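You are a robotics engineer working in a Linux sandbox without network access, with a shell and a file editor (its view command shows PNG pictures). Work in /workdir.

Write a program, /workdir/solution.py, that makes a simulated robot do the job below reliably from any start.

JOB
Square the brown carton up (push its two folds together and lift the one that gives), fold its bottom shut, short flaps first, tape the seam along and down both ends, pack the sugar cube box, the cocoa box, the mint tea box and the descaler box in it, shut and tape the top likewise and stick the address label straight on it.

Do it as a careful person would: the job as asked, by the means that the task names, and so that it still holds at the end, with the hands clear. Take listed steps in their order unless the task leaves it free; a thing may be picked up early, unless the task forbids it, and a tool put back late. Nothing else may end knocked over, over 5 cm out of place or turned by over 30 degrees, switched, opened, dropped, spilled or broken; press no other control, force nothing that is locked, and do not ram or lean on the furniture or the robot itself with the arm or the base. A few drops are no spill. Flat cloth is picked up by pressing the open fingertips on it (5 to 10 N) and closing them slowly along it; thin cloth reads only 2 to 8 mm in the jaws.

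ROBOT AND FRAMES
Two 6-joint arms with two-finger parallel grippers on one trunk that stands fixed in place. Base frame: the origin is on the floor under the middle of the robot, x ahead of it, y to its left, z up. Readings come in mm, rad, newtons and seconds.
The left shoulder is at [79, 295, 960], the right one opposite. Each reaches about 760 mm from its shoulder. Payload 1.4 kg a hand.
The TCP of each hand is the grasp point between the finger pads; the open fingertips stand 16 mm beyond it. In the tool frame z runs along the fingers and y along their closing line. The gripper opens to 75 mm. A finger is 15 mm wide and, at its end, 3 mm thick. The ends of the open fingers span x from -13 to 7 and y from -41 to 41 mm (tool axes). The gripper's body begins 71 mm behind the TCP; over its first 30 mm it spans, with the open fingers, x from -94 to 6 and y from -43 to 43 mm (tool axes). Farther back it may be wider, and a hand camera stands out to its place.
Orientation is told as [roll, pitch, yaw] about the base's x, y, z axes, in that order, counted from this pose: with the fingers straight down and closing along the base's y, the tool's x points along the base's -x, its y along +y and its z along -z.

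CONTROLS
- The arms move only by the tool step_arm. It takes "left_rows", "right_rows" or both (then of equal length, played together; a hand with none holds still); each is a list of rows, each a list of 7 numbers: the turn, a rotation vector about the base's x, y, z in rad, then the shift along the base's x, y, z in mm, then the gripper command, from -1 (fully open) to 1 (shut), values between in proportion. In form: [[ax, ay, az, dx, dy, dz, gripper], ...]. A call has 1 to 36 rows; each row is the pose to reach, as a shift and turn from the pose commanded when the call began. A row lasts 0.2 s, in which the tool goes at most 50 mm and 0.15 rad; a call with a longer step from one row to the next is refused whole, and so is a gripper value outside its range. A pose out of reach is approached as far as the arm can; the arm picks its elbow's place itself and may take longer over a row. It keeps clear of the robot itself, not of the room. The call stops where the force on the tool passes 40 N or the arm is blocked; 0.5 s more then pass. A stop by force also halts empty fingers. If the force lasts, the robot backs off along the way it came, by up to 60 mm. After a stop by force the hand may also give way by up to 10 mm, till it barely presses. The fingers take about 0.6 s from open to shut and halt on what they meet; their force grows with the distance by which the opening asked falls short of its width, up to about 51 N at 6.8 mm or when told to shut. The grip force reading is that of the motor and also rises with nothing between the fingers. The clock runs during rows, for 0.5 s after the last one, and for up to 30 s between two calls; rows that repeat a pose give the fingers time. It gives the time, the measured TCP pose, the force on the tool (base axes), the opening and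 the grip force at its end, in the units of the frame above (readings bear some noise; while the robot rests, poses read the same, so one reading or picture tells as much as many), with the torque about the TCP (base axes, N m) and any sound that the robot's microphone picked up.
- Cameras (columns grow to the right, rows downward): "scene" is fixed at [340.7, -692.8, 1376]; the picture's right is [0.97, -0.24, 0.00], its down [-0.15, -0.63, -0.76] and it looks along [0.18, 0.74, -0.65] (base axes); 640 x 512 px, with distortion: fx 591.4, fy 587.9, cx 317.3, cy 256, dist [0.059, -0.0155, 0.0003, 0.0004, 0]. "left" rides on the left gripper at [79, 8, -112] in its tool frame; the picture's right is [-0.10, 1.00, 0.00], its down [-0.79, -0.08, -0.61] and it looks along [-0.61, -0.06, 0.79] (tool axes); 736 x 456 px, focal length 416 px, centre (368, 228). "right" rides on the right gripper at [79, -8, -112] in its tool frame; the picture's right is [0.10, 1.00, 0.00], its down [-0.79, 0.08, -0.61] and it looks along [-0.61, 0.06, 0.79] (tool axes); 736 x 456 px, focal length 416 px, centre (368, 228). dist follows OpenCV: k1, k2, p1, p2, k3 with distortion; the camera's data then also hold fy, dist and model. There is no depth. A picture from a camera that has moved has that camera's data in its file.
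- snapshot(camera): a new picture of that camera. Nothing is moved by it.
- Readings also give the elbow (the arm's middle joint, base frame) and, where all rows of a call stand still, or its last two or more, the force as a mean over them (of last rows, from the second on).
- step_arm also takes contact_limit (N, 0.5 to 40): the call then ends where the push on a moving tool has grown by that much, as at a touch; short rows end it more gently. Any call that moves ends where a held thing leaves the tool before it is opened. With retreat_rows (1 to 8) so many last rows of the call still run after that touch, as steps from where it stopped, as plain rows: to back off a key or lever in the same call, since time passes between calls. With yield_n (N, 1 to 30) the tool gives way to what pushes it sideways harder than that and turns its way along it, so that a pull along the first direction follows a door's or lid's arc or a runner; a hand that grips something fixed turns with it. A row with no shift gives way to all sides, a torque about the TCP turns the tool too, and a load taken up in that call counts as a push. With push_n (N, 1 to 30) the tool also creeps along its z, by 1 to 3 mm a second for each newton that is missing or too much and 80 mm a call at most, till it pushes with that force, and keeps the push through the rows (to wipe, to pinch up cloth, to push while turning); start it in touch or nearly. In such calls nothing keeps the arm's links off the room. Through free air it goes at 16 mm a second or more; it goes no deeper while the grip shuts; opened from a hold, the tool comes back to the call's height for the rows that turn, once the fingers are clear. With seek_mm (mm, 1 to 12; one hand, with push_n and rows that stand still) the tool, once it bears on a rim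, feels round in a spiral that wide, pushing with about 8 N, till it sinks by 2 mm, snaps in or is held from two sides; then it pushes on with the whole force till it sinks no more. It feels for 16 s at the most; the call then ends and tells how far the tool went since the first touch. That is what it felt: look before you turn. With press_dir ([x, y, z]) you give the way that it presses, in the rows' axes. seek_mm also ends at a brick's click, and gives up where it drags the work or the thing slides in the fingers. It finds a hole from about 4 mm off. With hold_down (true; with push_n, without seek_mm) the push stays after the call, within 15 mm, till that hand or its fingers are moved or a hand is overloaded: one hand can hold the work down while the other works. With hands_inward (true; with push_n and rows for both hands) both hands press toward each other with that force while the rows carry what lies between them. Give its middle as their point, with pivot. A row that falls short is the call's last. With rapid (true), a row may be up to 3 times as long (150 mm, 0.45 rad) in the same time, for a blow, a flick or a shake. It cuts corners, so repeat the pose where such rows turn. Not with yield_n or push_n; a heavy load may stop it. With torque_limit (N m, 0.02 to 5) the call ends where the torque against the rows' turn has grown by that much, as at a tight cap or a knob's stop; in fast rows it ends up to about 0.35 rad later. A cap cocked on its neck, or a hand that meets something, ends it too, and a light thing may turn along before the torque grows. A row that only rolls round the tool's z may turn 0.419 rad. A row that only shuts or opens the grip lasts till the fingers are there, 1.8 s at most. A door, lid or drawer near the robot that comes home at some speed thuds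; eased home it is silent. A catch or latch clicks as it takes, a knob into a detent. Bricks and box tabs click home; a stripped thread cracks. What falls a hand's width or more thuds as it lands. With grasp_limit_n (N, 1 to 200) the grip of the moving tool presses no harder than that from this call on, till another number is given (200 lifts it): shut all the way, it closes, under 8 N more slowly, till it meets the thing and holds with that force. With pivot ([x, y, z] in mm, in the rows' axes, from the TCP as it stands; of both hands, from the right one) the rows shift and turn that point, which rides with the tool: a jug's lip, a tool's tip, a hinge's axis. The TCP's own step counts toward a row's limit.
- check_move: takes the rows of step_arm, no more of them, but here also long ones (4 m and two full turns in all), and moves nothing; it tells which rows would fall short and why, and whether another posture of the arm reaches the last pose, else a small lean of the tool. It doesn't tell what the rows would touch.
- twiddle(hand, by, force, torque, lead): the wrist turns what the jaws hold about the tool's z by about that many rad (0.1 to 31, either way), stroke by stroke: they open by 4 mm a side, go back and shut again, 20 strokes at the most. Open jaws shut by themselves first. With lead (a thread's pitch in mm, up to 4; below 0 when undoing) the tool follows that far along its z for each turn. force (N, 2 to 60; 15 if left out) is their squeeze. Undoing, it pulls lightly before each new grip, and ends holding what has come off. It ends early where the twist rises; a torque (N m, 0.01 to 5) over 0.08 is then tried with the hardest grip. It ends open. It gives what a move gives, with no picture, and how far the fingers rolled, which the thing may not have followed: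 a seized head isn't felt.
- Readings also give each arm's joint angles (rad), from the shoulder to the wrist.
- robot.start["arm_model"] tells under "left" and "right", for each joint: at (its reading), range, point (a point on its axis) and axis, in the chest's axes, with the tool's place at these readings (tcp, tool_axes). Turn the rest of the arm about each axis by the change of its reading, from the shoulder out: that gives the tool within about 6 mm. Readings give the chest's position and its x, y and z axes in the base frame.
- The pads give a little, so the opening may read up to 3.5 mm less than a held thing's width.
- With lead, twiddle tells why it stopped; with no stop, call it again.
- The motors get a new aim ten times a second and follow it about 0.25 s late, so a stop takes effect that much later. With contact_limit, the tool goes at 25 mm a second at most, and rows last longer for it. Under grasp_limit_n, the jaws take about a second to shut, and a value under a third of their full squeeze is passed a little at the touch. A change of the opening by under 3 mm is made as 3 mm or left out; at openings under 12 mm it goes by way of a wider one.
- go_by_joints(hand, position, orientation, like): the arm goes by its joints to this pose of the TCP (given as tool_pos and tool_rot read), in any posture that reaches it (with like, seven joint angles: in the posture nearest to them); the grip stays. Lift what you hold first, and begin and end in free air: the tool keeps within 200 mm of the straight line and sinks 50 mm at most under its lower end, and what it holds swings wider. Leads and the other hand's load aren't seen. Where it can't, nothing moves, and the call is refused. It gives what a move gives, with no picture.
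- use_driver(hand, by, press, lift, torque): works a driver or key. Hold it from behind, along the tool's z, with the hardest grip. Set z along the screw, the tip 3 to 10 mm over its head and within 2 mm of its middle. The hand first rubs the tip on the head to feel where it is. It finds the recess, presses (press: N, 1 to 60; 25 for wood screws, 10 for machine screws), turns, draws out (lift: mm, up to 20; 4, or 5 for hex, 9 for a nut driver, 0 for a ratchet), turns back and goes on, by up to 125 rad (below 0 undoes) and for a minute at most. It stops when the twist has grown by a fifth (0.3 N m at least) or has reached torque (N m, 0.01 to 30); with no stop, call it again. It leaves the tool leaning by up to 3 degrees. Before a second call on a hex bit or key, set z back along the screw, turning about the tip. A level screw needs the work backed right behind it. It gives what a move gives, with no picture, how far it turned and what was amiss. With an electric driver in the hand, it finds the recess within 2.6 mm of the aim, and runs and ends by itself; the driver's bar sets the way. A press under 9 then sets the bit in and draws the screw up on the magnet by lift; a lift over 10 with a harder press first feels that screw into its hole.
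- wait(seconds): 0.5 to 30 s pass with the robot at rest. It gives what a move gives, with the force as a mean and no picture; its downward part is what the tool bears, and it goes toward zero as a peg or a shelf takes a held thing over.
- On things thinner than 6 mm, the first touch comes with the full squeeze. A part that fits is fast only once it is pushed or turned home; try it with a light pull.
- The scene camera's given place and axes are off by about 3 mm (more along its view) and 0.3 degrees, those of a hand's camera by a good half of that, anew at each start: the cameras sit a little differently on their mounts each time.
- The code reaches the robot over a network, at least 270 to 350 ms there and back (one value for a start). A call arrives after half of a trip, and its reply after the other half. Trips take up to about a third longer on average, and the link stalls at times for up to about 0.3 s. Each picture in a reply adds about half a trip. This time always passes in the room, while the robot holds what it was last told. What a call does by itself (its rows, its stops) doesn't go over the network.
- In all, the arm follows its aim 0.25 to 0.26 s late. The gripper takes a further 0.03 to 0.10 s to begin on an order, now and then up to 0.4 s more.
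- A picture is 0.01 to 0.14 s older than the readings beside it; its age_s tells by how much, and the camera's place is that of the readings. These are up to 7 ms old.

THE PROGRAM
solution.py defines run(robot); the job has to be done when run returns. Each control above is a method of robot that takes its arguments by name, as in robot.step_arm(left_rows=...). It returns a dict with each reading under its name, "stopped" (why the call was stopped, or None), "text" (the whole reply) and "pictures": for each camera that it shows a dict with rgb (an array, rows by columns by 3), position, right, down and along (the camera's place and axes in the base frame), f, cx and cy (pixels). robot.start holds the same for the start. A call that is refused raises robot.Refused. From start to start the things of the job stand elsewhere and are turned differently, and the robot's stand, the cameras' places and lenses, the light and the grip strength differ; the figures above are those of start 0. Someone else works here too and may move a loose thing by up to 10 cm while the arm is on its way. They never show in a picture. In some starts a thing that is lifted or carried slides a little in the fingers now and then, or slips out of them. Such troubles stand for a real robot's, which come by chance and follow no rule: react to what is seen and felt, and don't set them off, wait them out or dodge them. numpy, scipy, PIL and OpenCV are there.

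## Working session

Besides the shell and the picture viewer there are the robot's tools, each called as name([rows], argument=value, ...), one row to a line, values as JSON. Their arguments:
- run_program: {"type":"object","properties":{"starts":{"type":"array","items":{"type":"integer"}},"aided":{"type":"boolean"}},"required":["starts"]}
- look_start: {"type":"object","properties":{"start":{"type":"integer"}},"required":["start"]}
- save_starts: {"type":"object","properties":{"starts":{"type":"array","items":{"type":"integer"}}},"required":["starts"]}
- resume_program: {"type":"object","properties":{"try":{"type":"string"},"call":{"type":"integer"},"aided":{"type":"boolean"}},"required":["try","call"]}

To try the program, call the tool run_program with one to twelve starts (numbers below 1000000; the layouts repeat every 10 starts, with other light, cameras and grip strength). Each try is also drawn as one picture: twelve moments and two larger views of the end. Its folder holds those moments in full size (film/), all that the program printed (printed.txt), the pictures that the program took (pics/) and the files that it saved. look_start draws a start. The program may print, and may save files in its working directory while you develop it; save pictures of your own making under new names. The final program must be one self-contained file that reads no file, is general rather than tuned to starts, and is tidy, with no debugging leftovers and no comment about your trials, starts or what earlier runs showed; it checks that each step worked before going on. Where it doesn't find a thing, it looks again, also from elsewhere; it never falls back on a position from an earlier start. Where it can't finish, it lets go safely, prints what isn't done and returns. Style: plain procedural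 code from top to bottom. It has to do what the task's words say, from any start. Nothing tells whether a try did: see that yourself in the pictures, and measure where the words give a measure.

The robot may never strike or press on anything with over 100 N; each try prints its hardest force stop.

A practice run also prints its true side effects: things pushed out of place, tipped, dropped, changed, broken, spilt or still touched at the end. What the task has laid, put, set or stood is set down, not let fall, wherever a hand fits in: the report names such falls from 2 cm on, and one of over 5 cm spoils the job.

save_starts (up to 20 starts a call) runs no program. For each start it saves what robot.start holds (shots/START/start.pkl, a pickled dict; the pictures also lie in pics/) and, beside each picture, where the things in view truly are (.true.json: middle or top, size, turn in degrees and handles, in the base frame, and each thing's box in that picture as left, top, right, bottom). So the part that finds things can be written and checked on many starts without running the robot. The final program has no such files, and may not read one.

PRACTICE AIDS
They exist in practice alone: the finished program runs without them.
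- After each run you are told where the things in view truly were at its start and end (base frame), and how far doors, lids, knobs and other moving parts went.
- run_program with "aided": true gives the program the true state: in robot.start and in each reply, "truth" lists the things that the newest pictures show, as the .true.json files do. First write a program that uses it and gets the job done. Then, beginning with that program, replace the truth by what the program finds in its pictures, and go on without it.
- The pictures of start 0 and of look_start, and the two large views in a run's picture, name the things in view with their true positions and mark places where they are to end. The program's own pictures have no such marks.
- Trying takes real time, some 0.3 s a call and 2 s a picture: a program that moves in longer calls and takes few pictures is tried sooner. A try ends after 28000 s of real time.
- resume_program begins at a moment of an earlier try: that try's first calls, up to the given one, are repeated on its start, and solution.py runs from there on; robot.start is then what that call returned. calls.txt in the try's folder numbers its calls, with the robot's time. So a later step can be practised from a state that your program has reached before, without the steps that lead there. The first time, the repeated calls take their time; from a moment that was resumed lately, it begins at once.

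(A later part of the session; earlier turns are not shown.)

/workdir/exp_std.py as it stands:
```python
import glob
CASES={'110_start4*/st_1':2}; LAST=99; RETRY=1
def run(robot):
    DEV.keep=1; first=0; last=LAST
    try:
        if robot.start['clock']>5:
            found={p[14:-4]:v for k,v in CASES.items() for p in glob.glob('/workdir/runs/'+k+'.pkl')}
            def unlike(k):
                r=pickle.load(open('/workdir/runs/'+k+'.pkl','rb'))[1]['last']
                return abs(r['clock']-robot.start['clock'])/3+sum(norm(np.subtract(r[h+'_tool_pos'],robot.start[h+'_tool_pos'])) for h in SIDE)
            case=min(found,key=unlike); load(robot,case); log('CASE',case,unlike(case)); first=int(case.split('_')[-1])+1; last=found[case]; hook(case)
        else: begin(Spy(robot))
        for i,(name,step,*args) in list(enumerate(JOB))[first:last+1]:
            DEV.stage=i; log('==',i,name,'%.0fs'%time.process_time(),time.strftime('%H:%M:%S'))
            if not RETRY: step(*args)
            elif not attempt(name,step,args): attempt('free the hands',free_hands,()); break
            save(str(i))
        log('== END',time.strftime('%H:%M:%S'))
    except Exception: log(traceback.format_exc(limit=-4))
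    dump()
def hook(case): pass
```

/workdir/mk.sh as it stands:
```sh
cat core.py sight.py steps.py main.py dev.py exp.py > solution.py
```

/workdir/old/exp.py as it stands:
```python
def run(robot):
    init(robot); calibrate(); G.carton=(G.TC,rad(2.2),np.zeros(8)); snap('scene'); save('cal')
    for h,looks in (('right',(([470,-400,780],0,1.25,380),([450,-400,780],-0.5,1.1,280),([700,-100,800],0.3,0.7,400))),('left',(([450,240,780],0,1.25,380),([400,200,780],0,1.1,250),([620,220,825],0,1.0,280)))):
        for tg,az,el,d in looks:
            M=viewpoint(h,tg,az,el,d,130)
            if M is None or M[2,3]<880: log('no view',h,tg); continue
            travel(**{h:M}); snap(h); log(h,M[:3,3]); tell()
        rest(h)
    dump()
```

resume_program(try="160_start1005", call=132, aided=true)

```text
start 1005: the program ran to its end; ended at 370 s after 8 calls; force stops 0; side effects: parcel left bottom is still touched; parcel right bottom is still touched; picture: runs/172_start1005/film.png
truly, at the start (base frame, mm): brown carton middle [508.0, -119.0, 752.0], turned -74.0 degrees; sugar cube box middle [424.0, 153.0, 768.0], turned 20.0 degrees; brown carton inside top [465.0, -131.0, 828.0], turned -74.0 degrees; cocoa box middle [412.0, 259.0, 770.0], turned -13.0 degrees; mint tea box middle [537.0, 156.0, 770.0], turned -15.0 degrees; descaler box middle [534.0, 264.0, 765.0], turned -2.0 degrees; address label middle [668.0, 182.0, 825.0], turned -69.0 degrees; brown carton left bottom flap middle [418.0, -113.0, 758.0], turned to 0.0 degrees (shut 90.0, open 0.0); brown carton front bottom flap middle [423.0, -143.0, 752.0], turned to 0.0 degrees (shut 90.0, open 0.0); brown carton left wall middle [500.0, -90.0, 758.0], turned to 2.0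 degrees (shut 90.0, open 0.0); brown carton back bottom flap middle [464.0, -287.0, 761.0], turned to 0.0 degrees (shut 90.0, open 0.0); brown carton right bottom flap middle [477.0, -315.0, 754.0], turned to -0.0 degrees (shut 90.0, open 0.0); brown carton back wall middle [550.0, -263.0, 761.0], turned to 178.0 degrees (shut 90.0, open 0.0); brown carton left top flap middle [582.0, -66.0, 758.0], turned to 0.0 degrees (shut 90.0, open 0.0); brown carton front top flap middle [594.0, -94.0, 752.0], turned to 0.0 degrees (shut 90.0, open 0.0); teal t-shirt middle [488.0, 492.0, 799.0], its own corners (two of the hem, then the upper outer ends) [[495.0, 400.0, 758.0], [470.0, 503.0, 757.0], [611.0, 412.0, 767.0], [428.0, 425.0, 756.0]], the middle of its top edge [519.0, 601.0, 759.0], 12% lying open
truly, at the end (base frame, mm): brown carton middle [364.0, -15.0, 876.0], turned -88.0 degrees; cocoa box middle [412.0, 259.0, 770.0], turned -13.0 degrees; address label middle [668.0, 182.0, 825.0], turned -69.0 degrees; brown carton right bottom flap middle [446.0, -96.0, 950.0], turned to 45.3 degrees (shut 90.0, open 0.0); brown carton left bottom flap middle [436.0, 63.0, 950.0], turned to 46.1 degrees (shut 90.0, open 0.0); brown carton right wall middle [446.0, -123.0, 876.0], turned to 86.4 degrees (shut 90.0, open 0.0); brown carton front bottom flap middle [364.0, -15.0, 965.0], turned to -0.1 degrees (shut 90.0, open 0.0); brown carton left wall middle [437.0, 90.0, 876.0], turned to 86.4 degrees (shut 90.0, open 0.0); brown carton back bottom flap middle [518.0, -18.0, 965.0], turned to -0.0 degrees (shut 90.0, open 0.0); brown carton back wall middle [518.0, -18.0, 876.0], turned to 93.6 degrees (shut 90.0, open 0.0); brown carton right top flap middle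 [446.0, -123.0, 792.0], turned to -0.1 degrees (shut 90.0, open 0.0); brown carton front top flap middle [365.0, -15.0, 788.0], turned to 0.1 degrees (shut 90.0, open 0.0); brown carton back top flap middle [517.0, -18.0, 788.0], turned to 1.5 degrees (shut 90.0, open 0.0); label feeder middle [692.0, 191.0, 787.0], turned -69.0 degrees; red tape gun middle [507.0, -464.0, 779.0], turned 2.0 degrees
truly, parts that move: brown carton left bottom flap turns from 90 (shut) to 0 (open) degrees: 0 at the start, 0 to 46.1 on the way, 46.1 at the end; brown carton front bottom flap turns from 90 (shut) to 0 (open) degrees: 0 at the start, -0.1 to 0 on the way, -0.1 at the end; brown carton left wall turns from 90 (shut) to 0 (open) degrees: 2 at the start, 2 to 86.6 on the way, 86.4 at the end; brown carton back bottom flap turns from 90 (shut) to 0 (open) degrees: 0 at the start, 0 to 0 on the way, -0 at the end; brown carton right bottom flap turns from 90 (shut) to 0 (open) degrees: -0 at the start, -0 to 45.3 on the way, 45.3 at the end; brown carton back wall turns from 90 (shut) to 0 (open) degrees: 178 at the start, 93.4 to 178 on the way, 93.6 at the end; brown carton left top flap turns from 90 (shut) to 0 (open) degrees: 0 at the start, 0 to 1.3 on the way, 1.3 at the end; brown carton front top flap turns from 90 (shut) to 0 (open) degrees: 0 at the start, 0 to 1.5 on the way, 0.1 at the end
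```

```bash
cd /workdir && grep -v -e fold_lean runs/172_start1005/dbg.txt | cut -c1-320 | tail -26
```

```text
== 5 probe 1s 17:59:07
  best of rated 1.00 @None fold_postures.<locals>.ratings
  best of rated 1.00 @None fold_postures.<locals>.ratings
  best of rated 1.00 @None fold_postures.<locals>.ratings
  best of rated 1.00 @1 fold_postures.<locals>.ratings
  best of rated 1.00 @1 fold_postures.<locals>.ratings
  best of rated 1.00 @1 fold_postures.<locals>.ratings
  postures left [array([1.3, 0.5]), array([1.3, 0.3]), array([1.3, 0.3]), array([1.3, 0.8]), array([1.3, 0.8]), array([1.3, 0.2])]
  best of rated 1.00 @1 fold_postures.<locals>.ratings
  best of rated 1.00 @1 fold_postures.<locals>.ratings
  best of rated 1.00 @1 fold_postures.<locals>.ratings
  best of rated 1.00 @1 fold_postures.<locals>.ratings
  best of rated 1.00 @1 fold_postures.<locals>.ratings
  best of rated 1.00 @1 fold_postures.<locals>.ratings
  postures right [array([1.3, 0.5]), array([1.3, 0.3]), array([1.3, 0.3]), array([1.3, 0.8]), array([1.3, 0.8]), array([1.3, 0.2])]
#133 t=354 L [ 434.3  141.2 1033.2] e=[0.4 1.5 3.5] F=[-2.5  1.2 -2. ] w=0.0; 
#134 t=360 R [ 448.  -183.2 1031.1] e=[1.2 0.9 3.1] F=[-4.  -1.2 -3.1] w=0.0; 
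  carton ['scene'] [0.4 0.2] [ 0.   0.  -1.7  1.9  0.  -1.4] seen 0.50 agree 0.90 doubt 0.4 cover 31287
  SEE carton [443. -20. 877.] 92 sk 87 [-3 -3  4  3  0  0  0  0] err [ 3.7 -2.2  0.7] -0.2 true sk 87 [0 0 0 0 2 0 0 1] tilt 0
#136 t=362 L [ 434.2  139.  1030.3] e=[ 0.3 -0.8  0.7] F=[2.  0.4 1.4] w=0.0; R [ 447.5 -183.3 1028.6] e=[0.6 0.8 0.5] F=[ 0.7 -0.7  1.7] w=0.0; 
#137 t=365 L [433.8 105.3 998.3] e=[-1.8 -0.3  2.4] F=[-4.8  3.2 -2.3] w=0.0; R [ 446.  -145.4  996. ] e=[0.3 0.9 0.1] F=[-8.3 -3.3 -4.5] w=0.0; 
[('left botto', 0.0, [435.0, 89.0, 961.0]), ('left wall', 86.6, [435.0, 89.0, 876.0]), ('right bott', -0.0, [444.0, -125.0, 961.0]), ('right wall', 86.6, [444.0, -125.0, 876.0])]
#139 t=370 L [434.7  53.7 965.6] e=[ 7.2  6.2 11.7] F=[1.1 4.1 7. ] w=0.0; R [442.5 -99.2 965. ] e=[  9.4 -11.5   9.5] F=[ 1.  -3.5  4.1] w=0.0; 
[('left botto', 46.1, [436.0, 63.0, 950.0]), ('left wall', 86.4, [437.0, 90.0, 876.0]), ('right bott', 45.2, [446.0, -96.0, 950.0]), ('right wall', 86.4, [446.0, -123.0, 876.0])]
SAVED 5 call 140
== END 17:59:17
```

```bash
cd /workdir && sed -e "s/^CASES=.*/CASES={'160_start1005\/st_4':5,'160_start1008\/st_2':5}; LAST=99; RETRY=1/" exp_std.py > exp.py; sh mk.sh
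```

```text
(no output)
```

resume_program(try="160_start1005", call=132, aided=true)

```text
start 1005: the program ran to its end; ended at 427 s after 15 calls; force stops 0; side effects: none; picture: runs/173_start1005/film.png
truly, at the start (base frame, mm): brown carton middle [508.0, -119.0, 752.0], turned -74.0 degrees; sugar cube box middle [424.0, 153.0, 768.0], turned 20.0 degrees; brown carton inside top [465.0, -131.0, 828.0], turned -74.0 degrees; cocoa box middle [412.0, 259.0, 770.0], turned -13.0 degrees; mint tea box middle [537.0, 156.0, 770.0], turned -15.0 degrees; descaler box middle [534.0, 264.0, 765.0], turned -2.0 degrees; address label middle [668.0, 182.0, 825.0], turned -69.0 degrees; brown carton left bottom flap middle [418.0, -113.0, 758.0], turned to 0.0 degrees (shut 90.0, open 0.0); brown carton front bottom flap middle [423.0, -143.0, 752.0], turned to 0.0 degrees (shut 90.0, open 0.0); brown carton left wall middle [500.0, -90.0, 758.0], turned to 2.0 degrees (shut 90.0, open 0.0); brown carton back bottom flap middle [464.0, -287.0, 761.0], turned to 0.0 degrees (shut 90.0, open 0.0); brown carton right bottom flap middle [477.0, -315.0, 754.0], turned to -0.0 degrees (shut 90.0, open 0.0); brown carton back wall middle [550.0, -263.0, 761.0], turned to 178.0 degrees (shut 90.0, open 0.0); brown carton left top flap middle [582.0, -66.0, 758.0], turned to 0.0 degrees (shut 90.0, open 0.0); brown carton front top flap middle [594.0, -94.0, 752.0], turned to 0.0 degrees (shut 90.0, open 0.0); teal t-shirt middle [488.0, 492.0, 799.0], its own corners (two of the hem, then the upper outer ends) [[495.0, 400.0, 758.0], [470.0, 503.0, 757.0], [611.0, 412.0, 767.0], [428.0, 425.0, 756.0]], the middle of its top edge [519.0, 601.0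, 759.0], 12% lying open
truly, at the end (base frame, mm): brown carton middle [363.0, -16.0, 876.0], turned -88.0 degrees; brown carton inside top [440.0, -14.0, 921.0], turned -88.0 degrees; cocoa box middle [412.0, 259.0, 770.0], turned -13.0 degrees; mint tea box middle [537.0, 156.0, 770.0], turned -15.0 degrees; descaler box middle [534.0, 264.0, 765.0], turned -2.0 degrees; address label middle [668.0, 182.0, 825.0], turned -69.0 degrees; teal t-shirt middle [488.0, 492.0, 799.0], its own corners (two of the hem, then the upper outer ends) [[495.0, 400.0, 758.0], [470.0, 503.0, 757.0], [611.0, 412.0, 767.0], [428.0, 425.0, 756.0]], the middle of its top edge [519.0, 601.0, 759.0], 12% lying open; kit crate middle [510.0, 501.0, 792.0], turned 0.0 degrees; red tape gun middle [507.0, -464.0, 779.0], turned 2.0 degrees; brown carton right wall middle [443.0, -124.0, 876.0], turned to 87.5 degrees (shut 90.0, open 0.0)
truly, parts that move: brown carton left bottom flap turns from 90 (shut) to 0 (open) degrees: 0 at the start, 0 to 158 on the way, 96.2 at the end; brown carton front bottom flap turns from 90 (shut) to 0 (open) degrees: 0 at the start, -1.5 to 0 on the way, -1.4 at the end; brown carton left wall turns from 90 (shut) to 0 (open) degrees: 2 at the start, 2 to 87.5 on the way, 87.5 at the end; brown carton back bottom flap turns from 90 (shut) to 0 (open) degrees: 0 at the start, -1.5 to 0 on the way, -1.4 at the end; brown carton right bottom flap turns from 90 (shut) to 0 (open) degrees: -0 at the start, -0 to 165.2 on the way, 100.9 at the end; brown carton back wall turns from 90 (shut) to 0 (open) degrees: 178 at the start, 92.5 to 178 on the way, 92.5 at the end; brown carton left top flap turns from 90 (shut) to 0 (open) degrees: 0 at the start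, 0 to 1.3 on the way, 1.2 at the end; brown carton front top flap turns from 90 (shut) to 0 (open) degrees: 0 at the start, -0.2 to 1.5 on the way, 0.8 at the end
```

resume_program(try="160_start1005", call=132)

```text
start 1005: the program ran to its end; ended at 427 s after 15 calls; force stops 0; side effects: none; picture: runs/174_start1005/film.png
truly, at the start (base frame, mm): brown carton middle [508.0, -119.0, 752.0], turned -74.0 degrees; sugar cube box middle [424.0, 153.0, 768.0], turned 20.0 degrees; brown carton inside top [465.0, -131.0, 828.0], turned -74.0 degrees; cocoa box middle [412.0, 259.0, 770.0], turned -13.0 degrees; mint tea box middle [537.0, 156.0, 770.0], turned -15.0 degrees; descaler box middle [534.0, 264.0, 765.0], turned -2.0 degrees; address label middle [668.0, 182.0, 825.0], turned -69.0 degrees; brown carton left bottom flap middle [418.0, -113.0, 758.0], turned to 0.0 degrees (shut 90.0, open 0.0); brown carton front bottom flap middle [423.0, -143.0, 752.0], turned to 0.0 degrees (shut 90.0, open 0.0); brown carton left wall middle [500.0, -90.0, 758.0], turned to 2.0 degrees (shut 90.0, open 0.0); brown carton back bottom flap middle [464.0, -287.0, 761.0], turned to 0.0 degrees (shut 90.0, open 0.0); brown carton right bottom flap middle [477.0, -315.0, 754.0], turned to -0.0 degrees (shut 90.0, open 0.0); brown carton back wall middle [550.0, -263.0, 761.0], turned to 178.0 degrees (shut 90.0, open 0.0); brown carton left top flap middle [582.0, -66.0, 758.0], turned to 0.0 degrees (shut 90.0, open 0.0); brown carton front top flap middle [594.0, -94.0, 752.0], turned to 0.0 degrees (shut 90.0, open 0.0); teal t-shirt middle [488.0, 492.0, 799.0], its own corners (two of the hem, then the upper outer ends) [[495.0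, 400.0, 758.0], [470.0, 503.0, 757.0], [611.0, 412.0, 767.0], [428.0, 425.0, 756.0]], the middle of its top edge [519.0, 601.0, 759.0], 12% lying open
truly, at the end (base frame, mm): brown carton middle [363.0, -17.0, 876.0], turned -88.0 degrees; brown carton inside top [440.0, -15.0, 921.0], turned -88.0 degrees; cocoa box middle [412.0, 259.0, 770.0], turned -13.0 degrees; mint tea box middle [537.0, 156.0, 770.0], turned -15.0 degrees; descaler box middle [534.0, 264.0, 765.0], turned -2.0 degrees; address label middle [668.0, 182.0, 825.0], turned -69.0 degrees; teal t-shirt middle [488.0, 492.0, 799.0], its own corners (two of the hem, then the upper outer ends) [[495.0, 400.0, 758.0], [470.0, 503.0, 757.0], [611.0, 412.0, 767.0], [428.0, 425.0, 756.0]], the middle of its top edge [519.0, 601.0, 759.0], 12% lying open; kit crate middle [510.0, 501.0, 792.0], turned 0.0 degrees; red tape gun middle [507.0, -464.0, 779.0], turned 2.0 degrees; brown carton right wall middle [444.0, -125.0, 876.0], turned to 87.4 degrees (shut 90.0, open 0.0)
truly, parts that move: brown carton left bottom flap turns from 90 (shut) to 0 (open) degrees: 0 at the start, 0 to 161.1 on the way, 98.2 at the end; brown carton front bottom flap turns from 90 (shut) to 0 (open) degrees: 0 at the start, -1.5 to 0 on the way, -1.4 at the end; brown carton left wall turns from 90 (shut) to 0 (open) degrees: 2 at the start, 2 to 87.5 on the way, 87.4 at the end; brown carton back bottom flap turns from 90 (shut) to 0 (open) degrees: 0 at the start, -1.5 to 0 on the way, -1.4 at the end; brown carton right bottom flap turns from 90 (shut) to 0 (open) degrees: -0 at the start, -0 to 165.1 on the way, 100.8 at the end; brown carton back wall turns from 90 (shut) to 0 (open) degrees: 178 at the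 start, 92.5 to 178 on the way, 92.6 at the end; brown carton left top flap turns from 90 (shut) to 0 (open) degrees: 0 at the start, 0 to 1.3 on the way, 1.2 at the end; brown carton front top flap turns from 90 (shut) to 0 (open) degrees: 0 at the start, -0.1 to 1.5 on the way, 0.5 at the end
```

```bash
cd /workdir && cp exp_std.py exp.py; sh mk.sh
```

```text
(no output)
```

run_program(starts=[110,111,112,113,114,115,116,117,118,119,124,128], aided=true)

```text
start 110: the program ran to its end; ended at 1693 s after 627 calls; force stops 0; side effects: none; picture: runs/175_start110/film.png
truly, at the start (base frame, mm): brown carton middle [504.0, -58.0, 752.0], turned -106.0 degrees; sugar cube box middle [401.0, 209.0, 768.0], turned -18.0 degrees; brown carton inside top [461.0, -46.0, 828.0], turned -106.0 degrees; cocoa box middle [410.0, 299.0, 770.0], turned -9.0 degrees; mint tea box middle [548.0, 166.0, 770.0], turned -7.0 degrees; descaler box middle [545.0, 283.0, 765.0], turned -19.0 degrees; address label middle [659.0, 215.0, 825.0], turned -108.0 degrees; brown carton front bottom flap middle [418.0, -33.0, 752.0], turned to 0.0 degrees (shut 90.0, open 0.0); brown carton left bottom flap middle [431.0, -6.0, 758.0], turned to 0.0 degrees (shut 90.0, open 0.0); brown carton back bottom flap middle [376.0, -177.0, 761.0], turned to 0.0 degrees (shut 90.0, open 0.0); brown carton right bottom flap middle [372.0, -207.0, 754.0], turned to -0.0 degrees (shut 90.0, open 0.0); brown carton left wall middle [512.0, -29.0, 758.0], turned to 2.0 degrees (shut 90.0, open 0.0); brown carton back wall middle [462.0, -202.0, 761.0], turned to 178.0 degrees (shut 90.0, open 0.0); brown carton right wall middle [453.0, -231.0, 754.0], turned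 to 2.0 degrees (shut 90.0, open 0.0); brown carton left top flap middle [594.0, -53.0, 758.0], turned to 0.0 degrees (shut 90.0, open 0.0); brown carton front top flap middle [589.0, -83.0, 752.0], turned to 0.0 degrees (shut 90.0, open 0.0)
truly, at the end (base frame, mm): brown carton middle [555.0, -17.0, 802.0], turned -38.0 degrees; address label middle [487.0, -105.0, 855.0], turned -128.0 degrees; teal t-shirt middle [488.0, 542.0, 799.0], its own corners (two of the hem, then the upper outer ends) [[495.0, 450.0, 758.0], [470.0, 553.0, 757.0], [612.0, 462.0, 767.0], [428.0, 475.0, 756.0]], the middle of its top edge [519.0, 651.0, 759.0], 12% lying open; kit crate middle [510.0, 551.0, 792.0], turned 0.0 degrees; red tape gun middle [512.0, -405.0, 779.0], turned -5.0 degrees
truly, parts that move: brown carton front bottom flap turns from 90 (shut) to 0 (open) degrees: 0 at the start, -2.4 to 90.6 on the way, 90 at the end; brown carton left bottom flap turns from 90 (shut) to 0 (open) degrees: 0 at the start, 0 to 164.5 on the way, 89.7 at the end; brown carton back bottom flap turns from 90 (shut) to 0 (open) degrees: 0 at the start, -1.5 to 90.6 on the way, 90 at the end; brown carton right bottom flap turns from 90 (shut) to 0 (open) degrees: -0 at the start, -0 to 165.3 on the way, 89.7 at the end; brown carton left wall turns from 90 (shut) to 0 (open) degrees: 2 at the start, 2 to 135 on the way, 89.2 at the end; brown carton back wall turns from 90 (shut) to 0 (open) degrees: 178 at the start, 45 to 178 on the way, 90.8 at the end; brown carton right wall turns from 90 (shut) to 0 (open) degrees: 2 at the start, 2 to 135 on the way, 89.2 at the end; brown carton left top flap turns from 90 (shut) to 0 (open) degrees: 0 at the start, -117.6 to 132.1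 on the way, 89.8 at the end
Could not pack the sugar cube box: a move was cut short (stopped in row 1 (left hand): the held thing left the tool; the commanded pose is now the measured one).

start 111: the program ran to its end; ended at 1778 s after 673 calls; force stops 0; side effects: none; picture: runs/175_start111/film.png
truly, at the start (base frame, mm): brown carton middle [526.0, 3.0, 752.0], turned -111.0 degrees; sugar cube box middle [404.0, 217.0, 768.0], turned -25.0 degrees; brown carton inside top [485.0, 19.0, 828.0], turned -111.0 degrees; cocoa box middle [395.0, 318.0, 770.0], turned 11.0 degrees; mint tea box middle [541.0, 225.0, 770.0], turned 28.0 degrees; descaler box middle [549.0, 333.0, 765.0], turned -4.0 degrees; address label middle [646.0, 282.0, 825.0], turned -89.0 degrees; brown carton back bottom flap middle [390.0, -106.0, 761.0], turned to 0.0 degrees (shut 90.0, open 0.0); brown carton right bottom flap middle [383.0, -135.0, 754.0], turned to -0.0 degrees (shut 90.0, open 0.0); brown carton front bottom flap middle [443.0, 34.0, 752.0], turned to 0.0 degrees (shut 90.0, open 0.0); brown carton left bottom flap middle [458.0, 61.0, 758.0], turned to 0.0 degrees (shut 90.0, open 0.0); brown carton back wall middle [473.0, -137.0, 761.0], turned to 178.0 degrees (shut 90.0, open 0.0); brown carton right wall middle [463.0, -166.0, 754.0], turned to 2.0 degrees (shut 90.0, open 0.0); brown carton left wall middle [537.0, 31.0, 758.0], turned to 2.0 degrees (shut 90.0, open 0.0); teal t-shirt middle [488.0, 592.0, 799.0], its own corners (two of the hem, then the upper outer ends) [[495.0, 500.0, 758.0], [470.0, 603.0, 757.0], [612.0, 512.0, 767.0], [428.0, 525.0, 756.0]], the middle of its top edge [519.0, 701.0, 759.0], 12% lying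 open; brown carton back top flap middle [556.0, -169.0, 761.0], turned to 0.0 degrees (shut 90.0, open 0.0)
truly, at the end (base frame, mm): brown carton middle [562.0, -41.0, 802.0], turned -39.0 degrees; address label middle [494.0, -134.0, 856.0], turned -129.0 degrees; teal t-shirt middle [488.0, 592.0, 799.0], its own corners (two of the hem, then the upper outer ends) [[495.0, 500.0, 758.0], [470.0, 603.0, 757.0], [612.0, 512.0, 767.0], [428.0, 525.0, 756.0]], the middle of its top edge [519.0, 701.0, 759.0], 12% lying open; kit crate middle [510.0, 601.0, 792.0], turned 0.0 degrees; red tape gun middle [486.0, -335.0, 779.0], turned -6.0 degrees
truly, parts that move: brown carton back bottom flap turns from 90 (shut) to 0 (open) degrees: 0 at the start, 0 to 90.6 on the way, 90 at the end; brown carton right bottom flap turns from 90 (shut) to 0 (open) degrees: -0 at the start, -0 to 164.3 on the way, 89.7 at the end; brown carton front bottom flap turns from 90 (shut) to 0 (open) degrees: 0 at the start, 0 to 90.6 on the way, 90 at the end; brown carton left bottom flap turns from 90 (shut) to 0 (open) degrees: 0 at the start, 0 to 164.7 on the way, 89.7 at the end; brown carton back wall turns from 90 (shut) to 0 (open) degrees: 178 at the start, 45 to 178 on the way, 92.6 at the end; brown carton right wall turns from 90 (shut) to 0 (open) degrees: 2 at the start, 2 to 135 on the way, 87.4 at the end; brown carton left wall turns from 90 (shut) to 0 (open) degrees: 2 at the start, 2 to 135 on the way, 87.4 at the end; brown carton back top flap turns from 90 (shut) to 0 (open) degrees: 0 at the start, -1.7 to 90.3 on the way, 90 at the end

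start 112: the program ran to its end; ended at 1919 s after 693 calls; force stops 1, the hardest at 40 N; side effects: none; picture: runs/175_start112/film.png
truly, at the start (base frame, mm): brown carton middle [455.0, 44.0, 752.0], turned -90.0 degrees; sugar cube box middle [360.0, 244.0, 768.0], turned 0.0 degrees; brown carton inside top [410.0, 44.0, 828.0], turned -90.0 degrees; cocoa box middle [360.0, 344.0, 770.0], turned 0.0 degrees; mint tea box middle [485.0, 244.0, 770.0], turned 0.0 degrees; descaler box middle [485.0, 344.0, 765.0], turned 0.0 degrees; address label middle [614.0, 269.0, 825.0], turned -90.0 degrees; brown carton front bottom flap middle [366.0, 44.0, 752.0], turned to 0.0 degrees (shut 90.0, open 0.0); brown carton left bottom flap middle [370.0, 74.0, 758.0], turned to 0.0 degrees (shut 90.0, open 0.0); brown carton back bottom flap middle [366.0, -106.0, 761.0], turned to 0.0 degrees (shut 90.0, open 0.0); brown carton right bottom flap middle [370.0, -136.0, 754.0], turned to -0.0 degrees (shut 90.0, open 0.0); brown carton left wall middle [455.0, 74.0, 758.0], turned to 2.0 degrees (shut 90.0, open 0.0); brown carton back wall middle [455.0, -106.0, 761.0], turned to 178.0 degrees (shut 90.0, open 0.0); brown carton right wall middle [455.0, -136.0, 754.0], turned to 2.0 degrees (shut 90.0, open 0.0); brown carton left top flap middle [540.0, 74.0, 758.0], turned to 0.0 degrees (shut 90.0, open 0.0); brown carton front top flap middle [544.0, 44.0, 752.0], turned to 0.0 degrees (shut 90.0, open 0.0)
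truly, at the end (base frame, mm): address label middle [499.0, -139.0, 855.0], turned -129.0 degrees; teal t-shirt middle [438.0, 592.0, 799.0], its own corners (two of the hem, then the upper outer ends) [[445.0, 500.0, 758.0], [420.0, 603.0, 757.0], [562.0, 512.0, 767.0], [378.0, 525.0, 756.0]], the middle of its top edge [469.0, 701.0, 759.0], 12% lying open; kit crate middle [460.0, 601.0, 792.0], turned 0.0 degrees
truly, parts that move: brown carton front bottom flap turns from 90 (shut) to 0 (open) degrees: 0 at the start, -2.1 to 90.6 on the way, 90 at the end; brown carton left bottom flap turns from 90 (shut) to 0 (open) degrees: 0 at the start, 0 to 164.6 on the way, 89.7 at the end; brown carton back bottom flap turns from 90 (shut) to 0 (open) degrees: 0 at the start, -0.1 to 90.6 on the way, 90 at the end; brown carton right bottom flap turns from 90 (shut) to 0 (open) degrees: -0 at the start, -0.1 to 164.5 on the way, 89.7 at the end; brown carton left wall turns from 90 (shut) to 0 (open) degrees: 2 at the start, 2 to 135 on the way, 89.2 at the end; brown carton back wall turns from 90 (shut) to 0 (open) degrees: 178 at the start, 45 to 178 on the way, 90.8 at the end; brown carton right wall turns from 90 (shut) to 0 (open) degrees: 2 at the start, 2 to 135 on the way, 89.2 at the end; brown carton left top flap turns from 90 (shut) to 0 (open) degrees: 0 at the start, -71.1 to 132.1 on the way, 90 at the end
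Could not open the carton: a move was cut short (stopped in row 5 (left hand): the force on the tool passed its limit at 40 N (the readings are from after the stop); the commanded pose is now the measured one).
Could not open the carton: the carton is not where it was.
Could not tape the seam: the tape gun has slid in the fingers.

start 113: the program ran to its end; ended at 589 s after 212 calls; force stops 0; side effects: none; picture: runs/175_start113/film.png
truly, at the start (base frame, mm): brown carton middle [481.0, -40.0, 752.0], turned -99.0 degrees; sugar cube box middle [356.0, 161.0, 768.0], turned -14.0 degrees; brown carton inside top [437.0, -33.0, 828.0], turned -99.0 degrees; cocoa box middle [366.0, 269.0, 770.0], turned -18.0 degrees; mint tea box middle [470.0, 143.0, 770.0], turned -1.0 degrees; descaler box middle [480.0, 221.0, 765.0], turned 7.0 degrees; address label middle [599.0, 174.0, 825.0], turned -95.0 degrees; brown carton back bottom flap middle [370.0, -175.0, 761.0], turned to 0.0 degrees (shut 90.0, open 0.0); brown carton front bottom flap middle [393.0, -27.0, 752.0], turned to 0.0 degrees (shut 90.0, open 0.0); brown carton right bottom flap middle [370.0, -205.0, 754.0], turned to -0.0 degrees (shut 90.0, open 0.0); brown carton left bottom flap middle [401.0, 3.0, 758.0], turned to 0.0 degrees (shut 90.0, open 0.0); brown carton back wall middle [458.0, -188.0, 761.0], turned to 178.0 degrees (shut 90.0, open 0.0); brown carton right wall middle [454.0, -218.0, 754.0], turned to 2.0 degrees (shut 90.0, open 0.0); brown carton left wall middle [485.0, -10.0, 758.0], turned to 2.0 degrees (shut 90.0, open 0.0); brown carton back top flap middle [546.0, -201.0, 761.0], turned to 0.0 degrees (shut 90.0, open 0.0); brown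 carton right top flap middle [538.0, -231.0, 754.0], turned to -0.0 degrees (shut 90.0, open 0.0)
truly, at the end (base frame, mm): brown carton middle [385.0, 165.0, 912.0], turned -97.0 degrees; sugar cube box middle [356.0, 207.0, 768.0], turned 29.0 degrees; cocoa box middle [365.0, 280.0, 770.0], turned -11.0 degrees; address label middle [599.0, 174.0, 825.0], turned -95.0 degrees; teal t-shirt middle [438.0, 492.0, 799.0], its own corners (two of the hem, then the upper outer ends) [[445.0, 400.0, 758.0], [420.0, 503.0, 757.0], [561.0, 412.0, 767.0], [378.0, 425.0, 756.0]], the middle of its top edge [469.0, 601.0, 759.0], 12% lying open; kit crate middle [460.0, 501.0, 792.0], turned 0.0 degrees; brown carton front bottom flap middle [388.0, 225.0, 977.0], turned to -11.9 degrees (shut 90.0, open 0.0); brown carton left wall middle [470.0, 230.0, 840.0], turned to 87.3 degrees (shut 90.0, open 0.0)
truly, parts that move: brown carton back bottom flap turns from 90 (shut) to 0 (open) degrees: 0 at the start, -7.6 to 0 on the way, -1.3 at the end; brown carton front bottom flap turns from 90 (shut) to 0 (open) degrees: 0 at the start, -27.9 to 0.1 on the way, -11.9 at the end; brown carton right bottom flap turns from 90 (shut) to 0 (open) degrees: -0 at the start, -0 to 34.6 on the way, 17.2 at the end; brown carton left bottom flap turns from 90 (shut) to 0 (open) degrees: 0 at the start, 0 to 160.6 on the way, 104.3 at the end; brown carton back wall turns from 90 (shut) to 0 (open) degrees: 178 at the start, 45 to 178 on the way, 92.7 at the end; brown carton right wall turns from 90 (shut) to 0 (open) degrees: 2 at the start, 2 to 135 on the way, 87.3 at the end; brown carton left wall turns from 90 (shut) to 0 (open) degrees: 2 at the start, 2 to 135 on the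 way, 87.3 at the end; brown carton back top flap turns from 90 (shut) to 0 (open) degrees: 0 at the start, 0 to 18.5 on the way, 7.7 at the end
Could not fold the short bottom flaps: a short flap has not gone down.
Could not fold the short bottom flaps: a short flap has not gone down.
Could not fold the short bottom flaps: a move was cut short (stopped in row 17 (left hand): the arm was blocked; the commanded pose is now the measured one).
Could not fold the short bottom flaps: the carton is not to be seen.
Could not fold the short bottom flaps: the carton is not to be seen.

start 114: the program ran to its end; ended at 1819 s after 667 calls; force stops 0; side effects: none; picture: runs/175_start114/film.png
truly, at the start (base frame, mm): brown carton middle [405.0, -56.0, 752.0], turned -90.0 degrees; sugar cube box middle [310.0, 144.0, 768.0], turned 0.0 degrees; brown carton inside top [360.0, -56.0, 828.0], turned -90.0 degrees; cocoa box middle [310.0, 244.0, 770.0], turned 0.0 degrees; mint tea box middle [435.0, 144.0, 770.0], turned 0.0 degrees; descaler box middle [435.0, 244.0, 765.0], turned 0.0 degrees; address label middle [564.0, 169.0, 825.0], turned -90.0 degrees; brown carton left bottom flap middle [320.0, -26.0, 758.0], turned to 0.0 degrees (shut 90.0, open 0.0); brown carton front bottom flap middle [316.0, -56.0, 752.0], turned to 0.0 degrees (shut 90.0, open 0.0); brown carton left wall middle [405.0, -26.0, 758.0], turned to 2.0 degrees (shut 90.0, open 0.0); brown carton back bottom flap middle [316.0, -206.0, 761.0], turned to 0.0 degrees (shut 90.0, open 0.0); brown carton right bottom flap middle [320.0, -236.0, 754.0], turned to -0.0 degrees (shut 90.0, open 0.0); brown carton back wall middle [405.0, -206.0, 761.0], turned to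 178.0 degrees (shut 90.0, open 0.0); brown carton left top flap middle [490.0, -26.0, 758.0], turned to 0.0 degrees (shut 90.0, open 0.0); brown carton front top flap middle [494.0, -56.0, 752.0], turned to 0.0 degrees (shut 90.0, open 0.0); brown carton right wall middle [405.0, -236.0, 754.0], turned to 2.0 degrees (shut 90.0, open 0.0)
truly, at the end (base frame, mm): brown carton middle [543.0, -72.0, 802.0], turned -43.0 degrees; address label middle [469.0, -153.0, 855.0], turned -133.0 degrees; teal t-shirt middle [387.0, 493.0, 799.0], its own corners (two of the hem, then the upper outer ends) [[395.0, 400.0, 758.0], [369.0, 503.0, 757.0], [511.0, 412.0, 767.0], [328.0, 425.0, 756.0]], the middle of its top edge [419.0, 601.0, 759.0], 12% lying open; kit crate middle [410.0, 501.0, 792.0], turned 0.0 degrees; red tape gun middle [428.0, -432.0, 779.0], turned 0.0 degrees; brown carton back wall middle [439.0, -186.0, 802.0], turned to 90.8 degrees (shut 90.0, open 0.0); brown carton back top flap middle [465.0, -158.0, 853.0], turned to 90.0 degrees (shut 90.0, open 0.0)
truly, parts that move: brown carton left bottom flap turns from 90 (shut) to 0 (open) degrees: 0 at the start, 0 to 165.1 on the way, 89.7 at the end; brown carton front bottom flap turns from 90 (shut) to 0 (open) degrees: 0 at the start, -0.3 to 90.6 on the way, 90 at the end; brown carton left wall turns from 90 (shut) to 0 (open) degrees: 2 at the start, 2 to 135 on the way, 89.2 at the end; brown carton back bottom flap turns from 90 (shut) to 0 (open) degrees: 0 at the start, 0 to 90.6 on the way, 90 at the end; brown carton right bottom flap turns from 90 (shut) to 0 (open) degrees: -0 at the start, -0 to 165.7 on the way, 89.7 at the end; brown carton back wall turns from 90 (shut)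 to 0 (open) degrees: 178 at the start, 45 to 178 on the way, 90.8 at the end; brown carton left top flap turns from 90 (shut) to 0 (open) degrees: 0 at the start, -117.8 to 132.1 on the way, 89.8 at the end; brown carton front top flap turns from 90 (shut) to 0 (open) degrees: 0 at the start, -0.7 to 90.3 on the way, 90.1 at the end
Could not pack the cocoa box: the cocoa box is not where it was.

start 115: the program ran to its end; ended at 1894 s after 755 calls; force stops 0; side effects: none; picture: runs/175_start115/film.png
truly, at the start (base frame, mm): brown carton middle [508.0, -119.0, 752.0], turned -74.0 degrees; sugar cube box middle [424.0, 154.0, 768.0], turned 20.0 degrees; brown carton inside top [465.0, -131.0, 828.0], turned -74.0 degrees; cocoa box middle [412.0, 259.0, 770.0], turned -12.0 degrees; mint tea box middle [537.0, 157.0, 770.0], turned -15.0 degrees; descaler box middle [534.0, 264.0, 765.0], turned -2.0 degrees; address label middle [668.0, 182.0, 825.0], turned -69.0 degrees; brown carton left bottom flap middle [418.0, -113.0, 758.0], turned to 0.0 degrees (shut 90.0, open 0.0); teal t-shirt middle [487.0, 493.0, 799.0], its own corners (two of the hem, then the upper outer ends) [[495.0, 400.0, 758.0], [469.0, 503.0, 757.0], [611.0, 412.0, 767.0], [428.0, 425.0, 756.0]], the middle of its top edge [519.0, 601.0, 759.0], 12% lying open; brown carton front bottom flap middle [423.0, -143.0, 752.0], turned to 0.0 degrees (shut 90.0, open 0.0); kit crate middle [510.0, 501.0, 792.0], turned 0.0 degrees; brown carton left wall middle [500.0, -90.0, 758.0], turned to 2.0 degrees (shut 90.0, open 0.0); brown carton back bottom flap middle [465.0, -287.0, 761.0], turned to 0.0 degrees (shut 90.0, open 0.0); brown carton left top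 flap middle [582.0, -66.0, 758.0], turned to 0.0 degrees (shut 90.0, open 0.0); brown carton front top flap middle [594.0, -94.0, 752.0], turned to 0.0 degrees (shut 90.0, open 0.0); brown carton back wall middle [550.0, -263.0, 761.0], turned to 178.0 degrees (shut 90.0, open 0.0)
truly, at the end (base frame, mm): brown carton middle [544.0, -43.0, 802.0], turned -37.0 degrees; address label middle [480.0, -128.0, 855.0], turned -126.0 degrees; teal t-shirt middle [487.0, 493.0, 799.0], its own corners (two of the hem, then the upper outer ends) [[495.0, 400.0, 758.0], [469.0, 503.0, 757.0], [611.0, 412.0, 767.0], [428.0, 425.0, 756.0]], the middle of its top edge [519.0, 601.0, 759.0], 12% lying open; kit crate middle [510.0, 501.0, 792.0], turned 0.0 degrees; red tape gun middle [501.0, -461.0, 779.0], turned 3.0 degrees
truly, parts that move: brown carton left bottom flap turns from 90 (shut) to 0 (open) degrees: 0 at the start, 0 to 162 on the way, 89.7 at the end; brown carton front bottom flap turns from 90 (shut) to 0 (open) degrees: 0 at the start, -1.5 to 90.6 on the way, 90 at the end; brown carton left wall turns from 90 (shut) to 0 (open) degrees: 2 at the start, 2 to 135 on the way, 89 at the end; brown carton back bottom flap turns from 90 (shut) to 0 (open) degrees: 0 at the start, -1.5 to 90.6 on the way, 90 at the end; brown carton left top flap turns from 90 (shut) to 0 (open) degrees: 0 at the start, -112.3 to 132.1 on the way, 89.8 at the end; brown carton front top flap turns from 90 (shut) to 0 (open) degrees: 0 at the start, -0.4 to 90.3 on the way, 90.1 at the end; brown carton back wall turns from 90 (shut) to 0 (open) degrees: 178 at the start, 45 to 178 on the way, 91 at the end; brown carton back top flap turns from 90 (shut) to 0 (open)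 degrees: 0 at the start, -0.3 to 90.3 on the way, 90 at the end
Could not tape the seam: the roller does not go round an edge.
Could not pack the sugar cube box: the sugar cube box is not where it was.
Could not stick the label on: the carton is not where it was.

start 116: the program ran to its end; ended at 1784 s after 671 calls; force stops 0; side effects: none; picture: runs/175_start116/film.png
truly, at the start (base frame, mm): brown carton middle [404.0, -16.0, 752.0], turned -71.0 degrees; sugar cube box middle [374.0, 192.0, 768.0], turned -26.0 degrees; brown carton inside top [362.0, -31.0, 828.0], turned -71.0 degrees; cocoa box middle [349.0, 291.0, 770.0], turned 20.0 degrees; mint tea box middle [482.0, 179.0, 770.0], turned -5.0 degrees; descaler box middle [480.0, 288.0, 765.0], turned -7.0 degrees; address label middle [618.0, 214.0, 825.0], turned -84.0 degrees; brown carton left bottom flap middle [314.0, -16.0, 758.0], turned to 0.0 degrees (shut 90.0, open 0.0); brown carton front bottom flap middle [320.0, -46.0, 752.0], turned to 0.0 degrees (shut 90.0, open 0.0); brown carton left wall middle [394.0, 12.0, 758.0], turned to 2.0 degrees (shut 90.0, open 0.0); brown carton back bottom flap middle [370.0, -187.0, 761.0], turned to 0.0 degrees (shut 90.0, open 0.0); brown carton right bottom flap middle [384.0, -214.0, 754.0], turned to -0.0 degrees (shut 90.0, open 0.0); brown carton back wall middle [454.0, -157.0, 761.0], turned to 178.0 degrees (shut 90.0, open 0.0); brown carton left top flap middle [474.0, 41.0, 758.0], turned to 0.0 degrees (shut 90.0, open 0.0); brown carton front top flap middle [488.0, 13.0, 752.0], turned to 0.0 degrees (shut 90.0, open 0.0); brown carton right wall middle [464.0, -186.0, 754.0], turned to 2.0 degrees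 (shut 90.0, open 0.0)
truly, at the end (base frame, mm): brown carton middle [570.0, -55.0, 802.0], turned -37.0 degrees; address label middle [502.0, -144.0, 855.0], turned -128.0 degrees; teal t-shirt middle [438.0, 542.0, 799.0], its own corners (two of the hem, then the upper outer ends) [[445.0, 450.0, 758.0], [420.0, 553.0, 757.0], [562.0, 462.0, 767.0], [378.0, 475.0, 756.0]], the middle of its top edge [469.0, 651.0, 759.0], 12% lying open; kit crate middle [460.0, 551.0, 792.0], turned 0.0 degrees; red tape gun middle [473.0, -391.0, 779.0], turned -1.0 degrees
truly, parts that move: brown carton left bottom flap turns from 90 (shut) to 0 (open) degrees: 0 at the start, 0 to 164.9 on the way, 89.7 at the end; brown carton front bottom flap turns from 90 (shut) to 0 (open) degrees: 0 at the start, -0.6 to 90.6 on the way, 90 at the end; brown carton left wall turns from 90 (shut) to 0 (open) degrees: 2 at the start, 2 to 135 on the way, 89.2 at the end; brown carton back bottom flap turns from 90 (shut) to 0 (open) degrees: 0 at the start, 0 to 90.6 on the way, 90 at the end; brown carton right bottom flap turns from 90 (shut) to 0 (open) degrees: -0 at the start, -0 to 165.4 on the way, 89.7 at the end; brown carton back wall turns from 90 (shut) to 0 (open) degrees: 178 at the start, 45 to 178 on the way, 90.8 at the end; brown carton left top flap turns from 90 (shut) to 0 (open) degrees: 0 at the start, -119.6 to 132.1 on the way, 89.8 at the end; brown carton front top flap turns from 90 (shut) to 0 (open) degrees: 0 at the start, -0.7 to 90.3 on the way, 90.1 at the end
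Could not pack the mint tea box: the mint tea box is not where it was.

start 117: the program ran to its end; ended at 1848 s after 707 calls; force stops 0; side effects: none; picture: runs/175_start117/film.png
truly, at the start (base frame, mm): sugar cube box middle [405.0, 127.0, 768.0], turned 2.0 degrees; brown carton inside top [484.0, -27.0, 828.0], turned -98.0 degrees; cocoa box middle [400.0, 220.0, 770.0], turned -14.0 degrees; mint tea box middle [521.0, 132.0, 770.0], turned -21.0 degrees; descaler box middle [527.0, 240.0, 765.0], turned 16.0 degrees; address label middle [688.0, 152.0, 825.0], turned -100.0 degrees; brown carton back bottom flap middle [419.0, -169.0, 761.0], turned to 0.0 degrees (shut 90.0, open 0.0); brown carton front bottom flap middle [440.0, -20.0, 752.0], turned to 0.0 degrees (shut 90.0, open 0.0); brown carton right bottom flap middle [418.0, -199.0, 754.0], turned to -0.0 degrees (shut 90.0, open 0.0); brown carton left bottom flap middle [448.0, 9.0, 758.0], turned to 0.0 degrees (shut 90.0, open 0.0); brown carton back wall middle [506.0, -181.0, 761.0], turned to 178.0 degrees (shut 90.0, open 0.0); brown carton right wall middle [502.0, -211.0, 754.0], turned to 2.0 degrees (shut 90.0, open 0.0); brown carton left wall middle [532.0, -3.0, 758.0], turned to 2.0 degrees (shut 90.0, open 0.0); teal t-shirt middle [488.0, 492.0, 799.0], its own corners (two of the hem, then the upper outer ends) [[495.0, 400.0, 758.0], [470.0, 503.0, 757.0], [611.0, 412.0, 767.0], [428.0, 425.0, 756.0]], the middle of its top edge [519.0, 601.0, 759.0], 12% lying open; kit crate middle [510.0, 501.0, 792.0], turned 0.0 degrees; brown carton back top flap middle [594.0, -194.0, 761.0], turned to 0.0 degrees (shut 90.0, open 0.0)
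truly, at the end (base frame, mm): brown carton middle [577.0, -30.0, 802.0], turned -37.0 degrees; address label middle [513.0, -120.0, 856.0], turned -128.0 degrees; teal t-shirt middle [488.0, 492.0, 799.0], its own corners (two of the hem, then the upper outer ends) [[495.0, 400.0, 758.0], [470.0, 503.0, 757.0], [611.0, 412.0, 767.0], [428.0, 425.0, 756.0]], the middle of its top edge [519.0, 601.0, 759.0], 12% lying open; kit crate middle [510.0, 501.0, 792.0], turned 0.0 degrees; red tape gun middle [519.0, -431.0, 779.0], turned 9.0 degrees
truly, parts that move: brown carton back bottom flap turns from 90 (shut) to 0 (open) degrees: 0 at the start, -1.1 to 90.6 on the way, 90 at the end; brown carton front bottom flap turns from 90 (shut) to 0 (open) degrees: 0 at the start, -2.4 to 90.6 on the way, 90 at the end; brown carton right bottom flap turns from 90 (shut) to 0 (open) degrees: -0 at the start, -0 to 164 on the way, 89.7 at the end; brown carton left bottom flap turns from 90 (shut) to 0 (open) degrees: 0 at the start, 0 to 164 on the way, 89.7 at the end; brown carton back wall turns from 90 (shut) to 0 (open) degrees: 178 at the start, 45 to 178 on the way, 90.7 at the end; brown carton right wall turns from 90 (shut) to 0 (open) degrees: 2 at the start, 2 to 93.1 on the way, 89.3 at the end; brown carton left wall turns from 90 (shut) to 0 (open) degrees: 2 at the start, 2 to 135 on the way, 89.3 at the end; brown carton back top flap turns from 90 (shut) to 0 (open) degrees: 0 at the start, -0.9 to 90.3 on the way, 90 at the end
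Could not pack the sugar cube box: a move was cut short (stopped in row 8 (left hand): the held thing left the tool; the commanded pose is now the measured one).

start 118: the program ran to its end; ended at 1967 s after 755 calls; force stops 1, the hardest at 40 N; side effects: none; picture: runs/175_start118/film.png
truly, at the start (base frame, mm): brown carton middle [417.0, -5.0, 752.0], turned -76.0 degrees; sugar cube box middle [326.0, 263.0, 768.0], turned -11.0 degrees; brown carton inside top [374.0, -16.0, 828.0], turned -76.0 degrees; cocoa box middle [288.0, 351.0, 770.0], turned 13.0 degrees; mint tea box middle [460.0, 238.0, 770.0], turned 13.0 degrees; descaler box middle [415.0, 369.0, 765.0], turned -14.0 degrees; address label middle [554.0, 250.0, 825.0], turned -87.0 degrees; brown carton left bottom flap middle [327.0, 3.0, 758.0], turned to 0.0 degrees (shut 90.0, open 0.0); brown carton front bottom flap middle [331.0, -27.0, 752.0], turned to 0.0 degrees (shut 90.0, open 0.0); brown carton left wall middle [410.0, 24.0, 758.0], turned to 2.0 degrees (shut 90.0, open 0.0); brown carton back bottom flap middle [368.0, -172.0, 761.0], turned to 0.0 degrees (shut 90.0, open 0.0); brown carton left top flap middle [492.0, 45.0, 758.0], turned to 0.0 degrees (shut 90.0, open 0.0); brown carton front top flap middle [503.0, 17.0, 752.0], turned to 0.0 degrees (shut 90.0, open 0.0); brown carton right bottom flap middle [379.0, -200.0, 754.0], turned to -0.0 degrees (shut 90.0, open 0.0); brown carton back wall middle [454.0, -150.0, 761.0], turned to 178.0 degrees (shut 90.0, open 0.0); label feeder middle [580.0, 251.0, 787.0], turned -87.0 degrees
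truly, at the end (base frame, mm): brown carton middle [553.0, -32.0, 802.0], turned -38.0 degrees; address label middle [485.0, -119.0, 855.0], turned -128.0 degrees; teal t-shirt middle [388.0, 592.0, 799.0], its own corners (two of the hem, then the upper outer ends) [[395.0, 500.0, 758.0], [370.0, 603.0, 757.0], [512.0, 512.0, 767.0], [328.0, 525.0, 756.0]], the middle of its top edge [419.0, 701.0, 759.0], 12% lying open; kit crate middle [410.0, 601.0, 792.0], turned 0.0 degrees; red tape gun middle [435.0, -353.0, 779.0], turned -1.0 degrees
truly, parts that move: brown carton left bottom flap turns from 90 (shut) to 0 (open) degrees: 0 at the start, 0 to 160.9 on the way, 89.7 at the end; brown carton front bottom flap turns from 90 (shut) to 0 (open) degrees: 0 at the start, -2.7 to 90.5 on the way, 90 at the end; brown carton left wall turns from 90 (shut) to 0 (open) degrees: 2 at the start, 2 to 135 on the way, 89.2 at the end; brown carton back bottom flap turns from 90 (shut) to 0 (open) degrees: 0 at the start, -1.5 to 90.6 on the way, 90 at the end; brown carton left top flap turns from 90 (shut) to 0 (open) degrees: 0 at the start, -117.9 to 132.1 on the way, 89.8 at the end; brown carton front top flap turns from 90 (shut) to 0 (open) degrees: 0 at the start, -1.6 to 90.3 on the way, 90.1 at the end; brown carton right bottom flap turns from 90 (shut) to 0 (open) degrees: -0 at the start, -0 to 165.1 on the way, 89.7 at the end; brown carton back wall turns from 90 (shut) to 0 (open) degrees: 178 at the start, 45 to 178 on the way, 90.8 at the end
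Could not tape the seam: the tape gun has slid in the fingers.
Could not tape the seam: the tape gun has slid in the fingers.
Could not tape the seam: a move was cut short (stopped in row 4 (right hand): the force on the tool passed its limit at 40 N (the readings are from after the stop); the commanded pose is now the measured one).

start 119: the program ran to its end; ended at 1817 s after 677 calls; force stops 0; side effects: none; picture: runs/175_start119/film.png
truly, at the start (base frame, mm): brown carton middle [457.0, -44.0, 752.0], turned -97.0 degrees; sugar cube box middle [348.0, 178.0, 768.0], turned -21.0 degrees; brown carton inside top [412.0, -38.0, 828.0], turned -97.0 degrees; cocoa box middle [351.0, 278.0, 770.0], turned 5.0 degrees; mint tea box middle [507.0, 197.0, 770.0], turned -14.0 degrees; descaler box middle [509.0, 302.0, 765.0], turned 36.0 degrees; address label middle [631.0, 236.0, 825.0], turned -85.0 degrees; brown carton front bottom flap middle [368.0, -32.0, 752.0], turned to 0.0 degrees (shut 90.0, open 0.0); brown carton left bottom flap middle [376.0, -3.0, 758.0], turned to 0.0 degrees (shut 90.0, open 0.0); brown carton back bottom flap middle [349.0, -181.0, 761.0], turned to 0.0 degrees (shut 90.0, open 0.0); brown carton right bottom flap middle [349.0, -211.0, 754.0], turned to -0.0 degrees (shut 90.0, open 0.0); brown carton left wall middle [460.0, -14.0, 758.0], turned to 2.0 degrees (shut 90.0, open 0.0); brown carton back wall middle [437.0, -192.0, 761.0], turned to 178.0 degrees (shut 90.0, open 0.0); brown carton right wall middle [433.0, -223.0, 754.0], turned to 2.0 degrees (shut 90.0, open 0.0); brown carton left top flap middle [545.0, -25.0, 758.0], turned to 0.0 degrees (shut 90.0, open 0.0); brown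 carton front top flap middle [545.0, -55.0, 752.0], turned to 0.0 degrees (shut 90.0, open 0.0)
truly, at the end (base frame, mm): brown carton middle [548.0, -46.0, 802.0], turned -36.0 degrees; address label middle [485.0, -139.0, 855.0], turned -126.0 degrees; teal t-shirt middle [438.0, 542.0, 799.0], its own corners (two of the hem, then the upper outer ends) [[445.0, 450.0, 758.0], [420.0, 553.0, 757.0], [562.0, 462.0, 767.0], [378.0, 475.0, 756.0]], the middle of its top edge [469.0, 651.0, 759.0], 12% lying open; kit crate middle [460.0, 551.0, 792.0], turned 0.0 degrees; red tape gun middle [446.0, -403.0, 779.0], turned -3.0 degrees
truly, parts that move: brown carton front bottom flap turns from 90 (shut) to 0 (open) degrees: 0 at the start, -0.8 to 90.6 on the way, 90 at the end; brown carton left bottom flap turns from 90 (shut) to 0 (open) degrees: 0 at the start, 0 to 163.5 on the way, 89.7 at the end; brown carton back bottom flap turns from 90 (shut) to 0 (open) degrees: 0 at the start, 0 to 90.6 on the way, 90 at the end; brown carton right bottom flap turns from 90 (shut) to 0 (open) degrees: -0 at the start, -0 to 164.3 on the way, 89.7 at the end; brown carton left wall turns from 90 (shut) to 0 (open) degrees: 2 at the start, 2 to 135 on the way, 89.2 at the end; brown carton back wall turns from 90 (shut) to 0 (open) degrees: 178 at the start, 45 to 178 on the way, 90.8 at the end; brown carton right wall turns from 90 (shut) to 0 (open) degrees: 2 at the start, 2 to 135 on the way, 89.2 at the end; brown carton left top flap turns from 90 (shut) to 0 (open) degrees: 0 at the start, -111.7 to 132.1 on the way, 89.8 at the end
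Could not turn the bottom up: the carton is not where it was.

start 124: the program ran to its end; ended at 1776 s after 668 calls; force stops 0; side effects: none; picture: runs/175_start124/film.png
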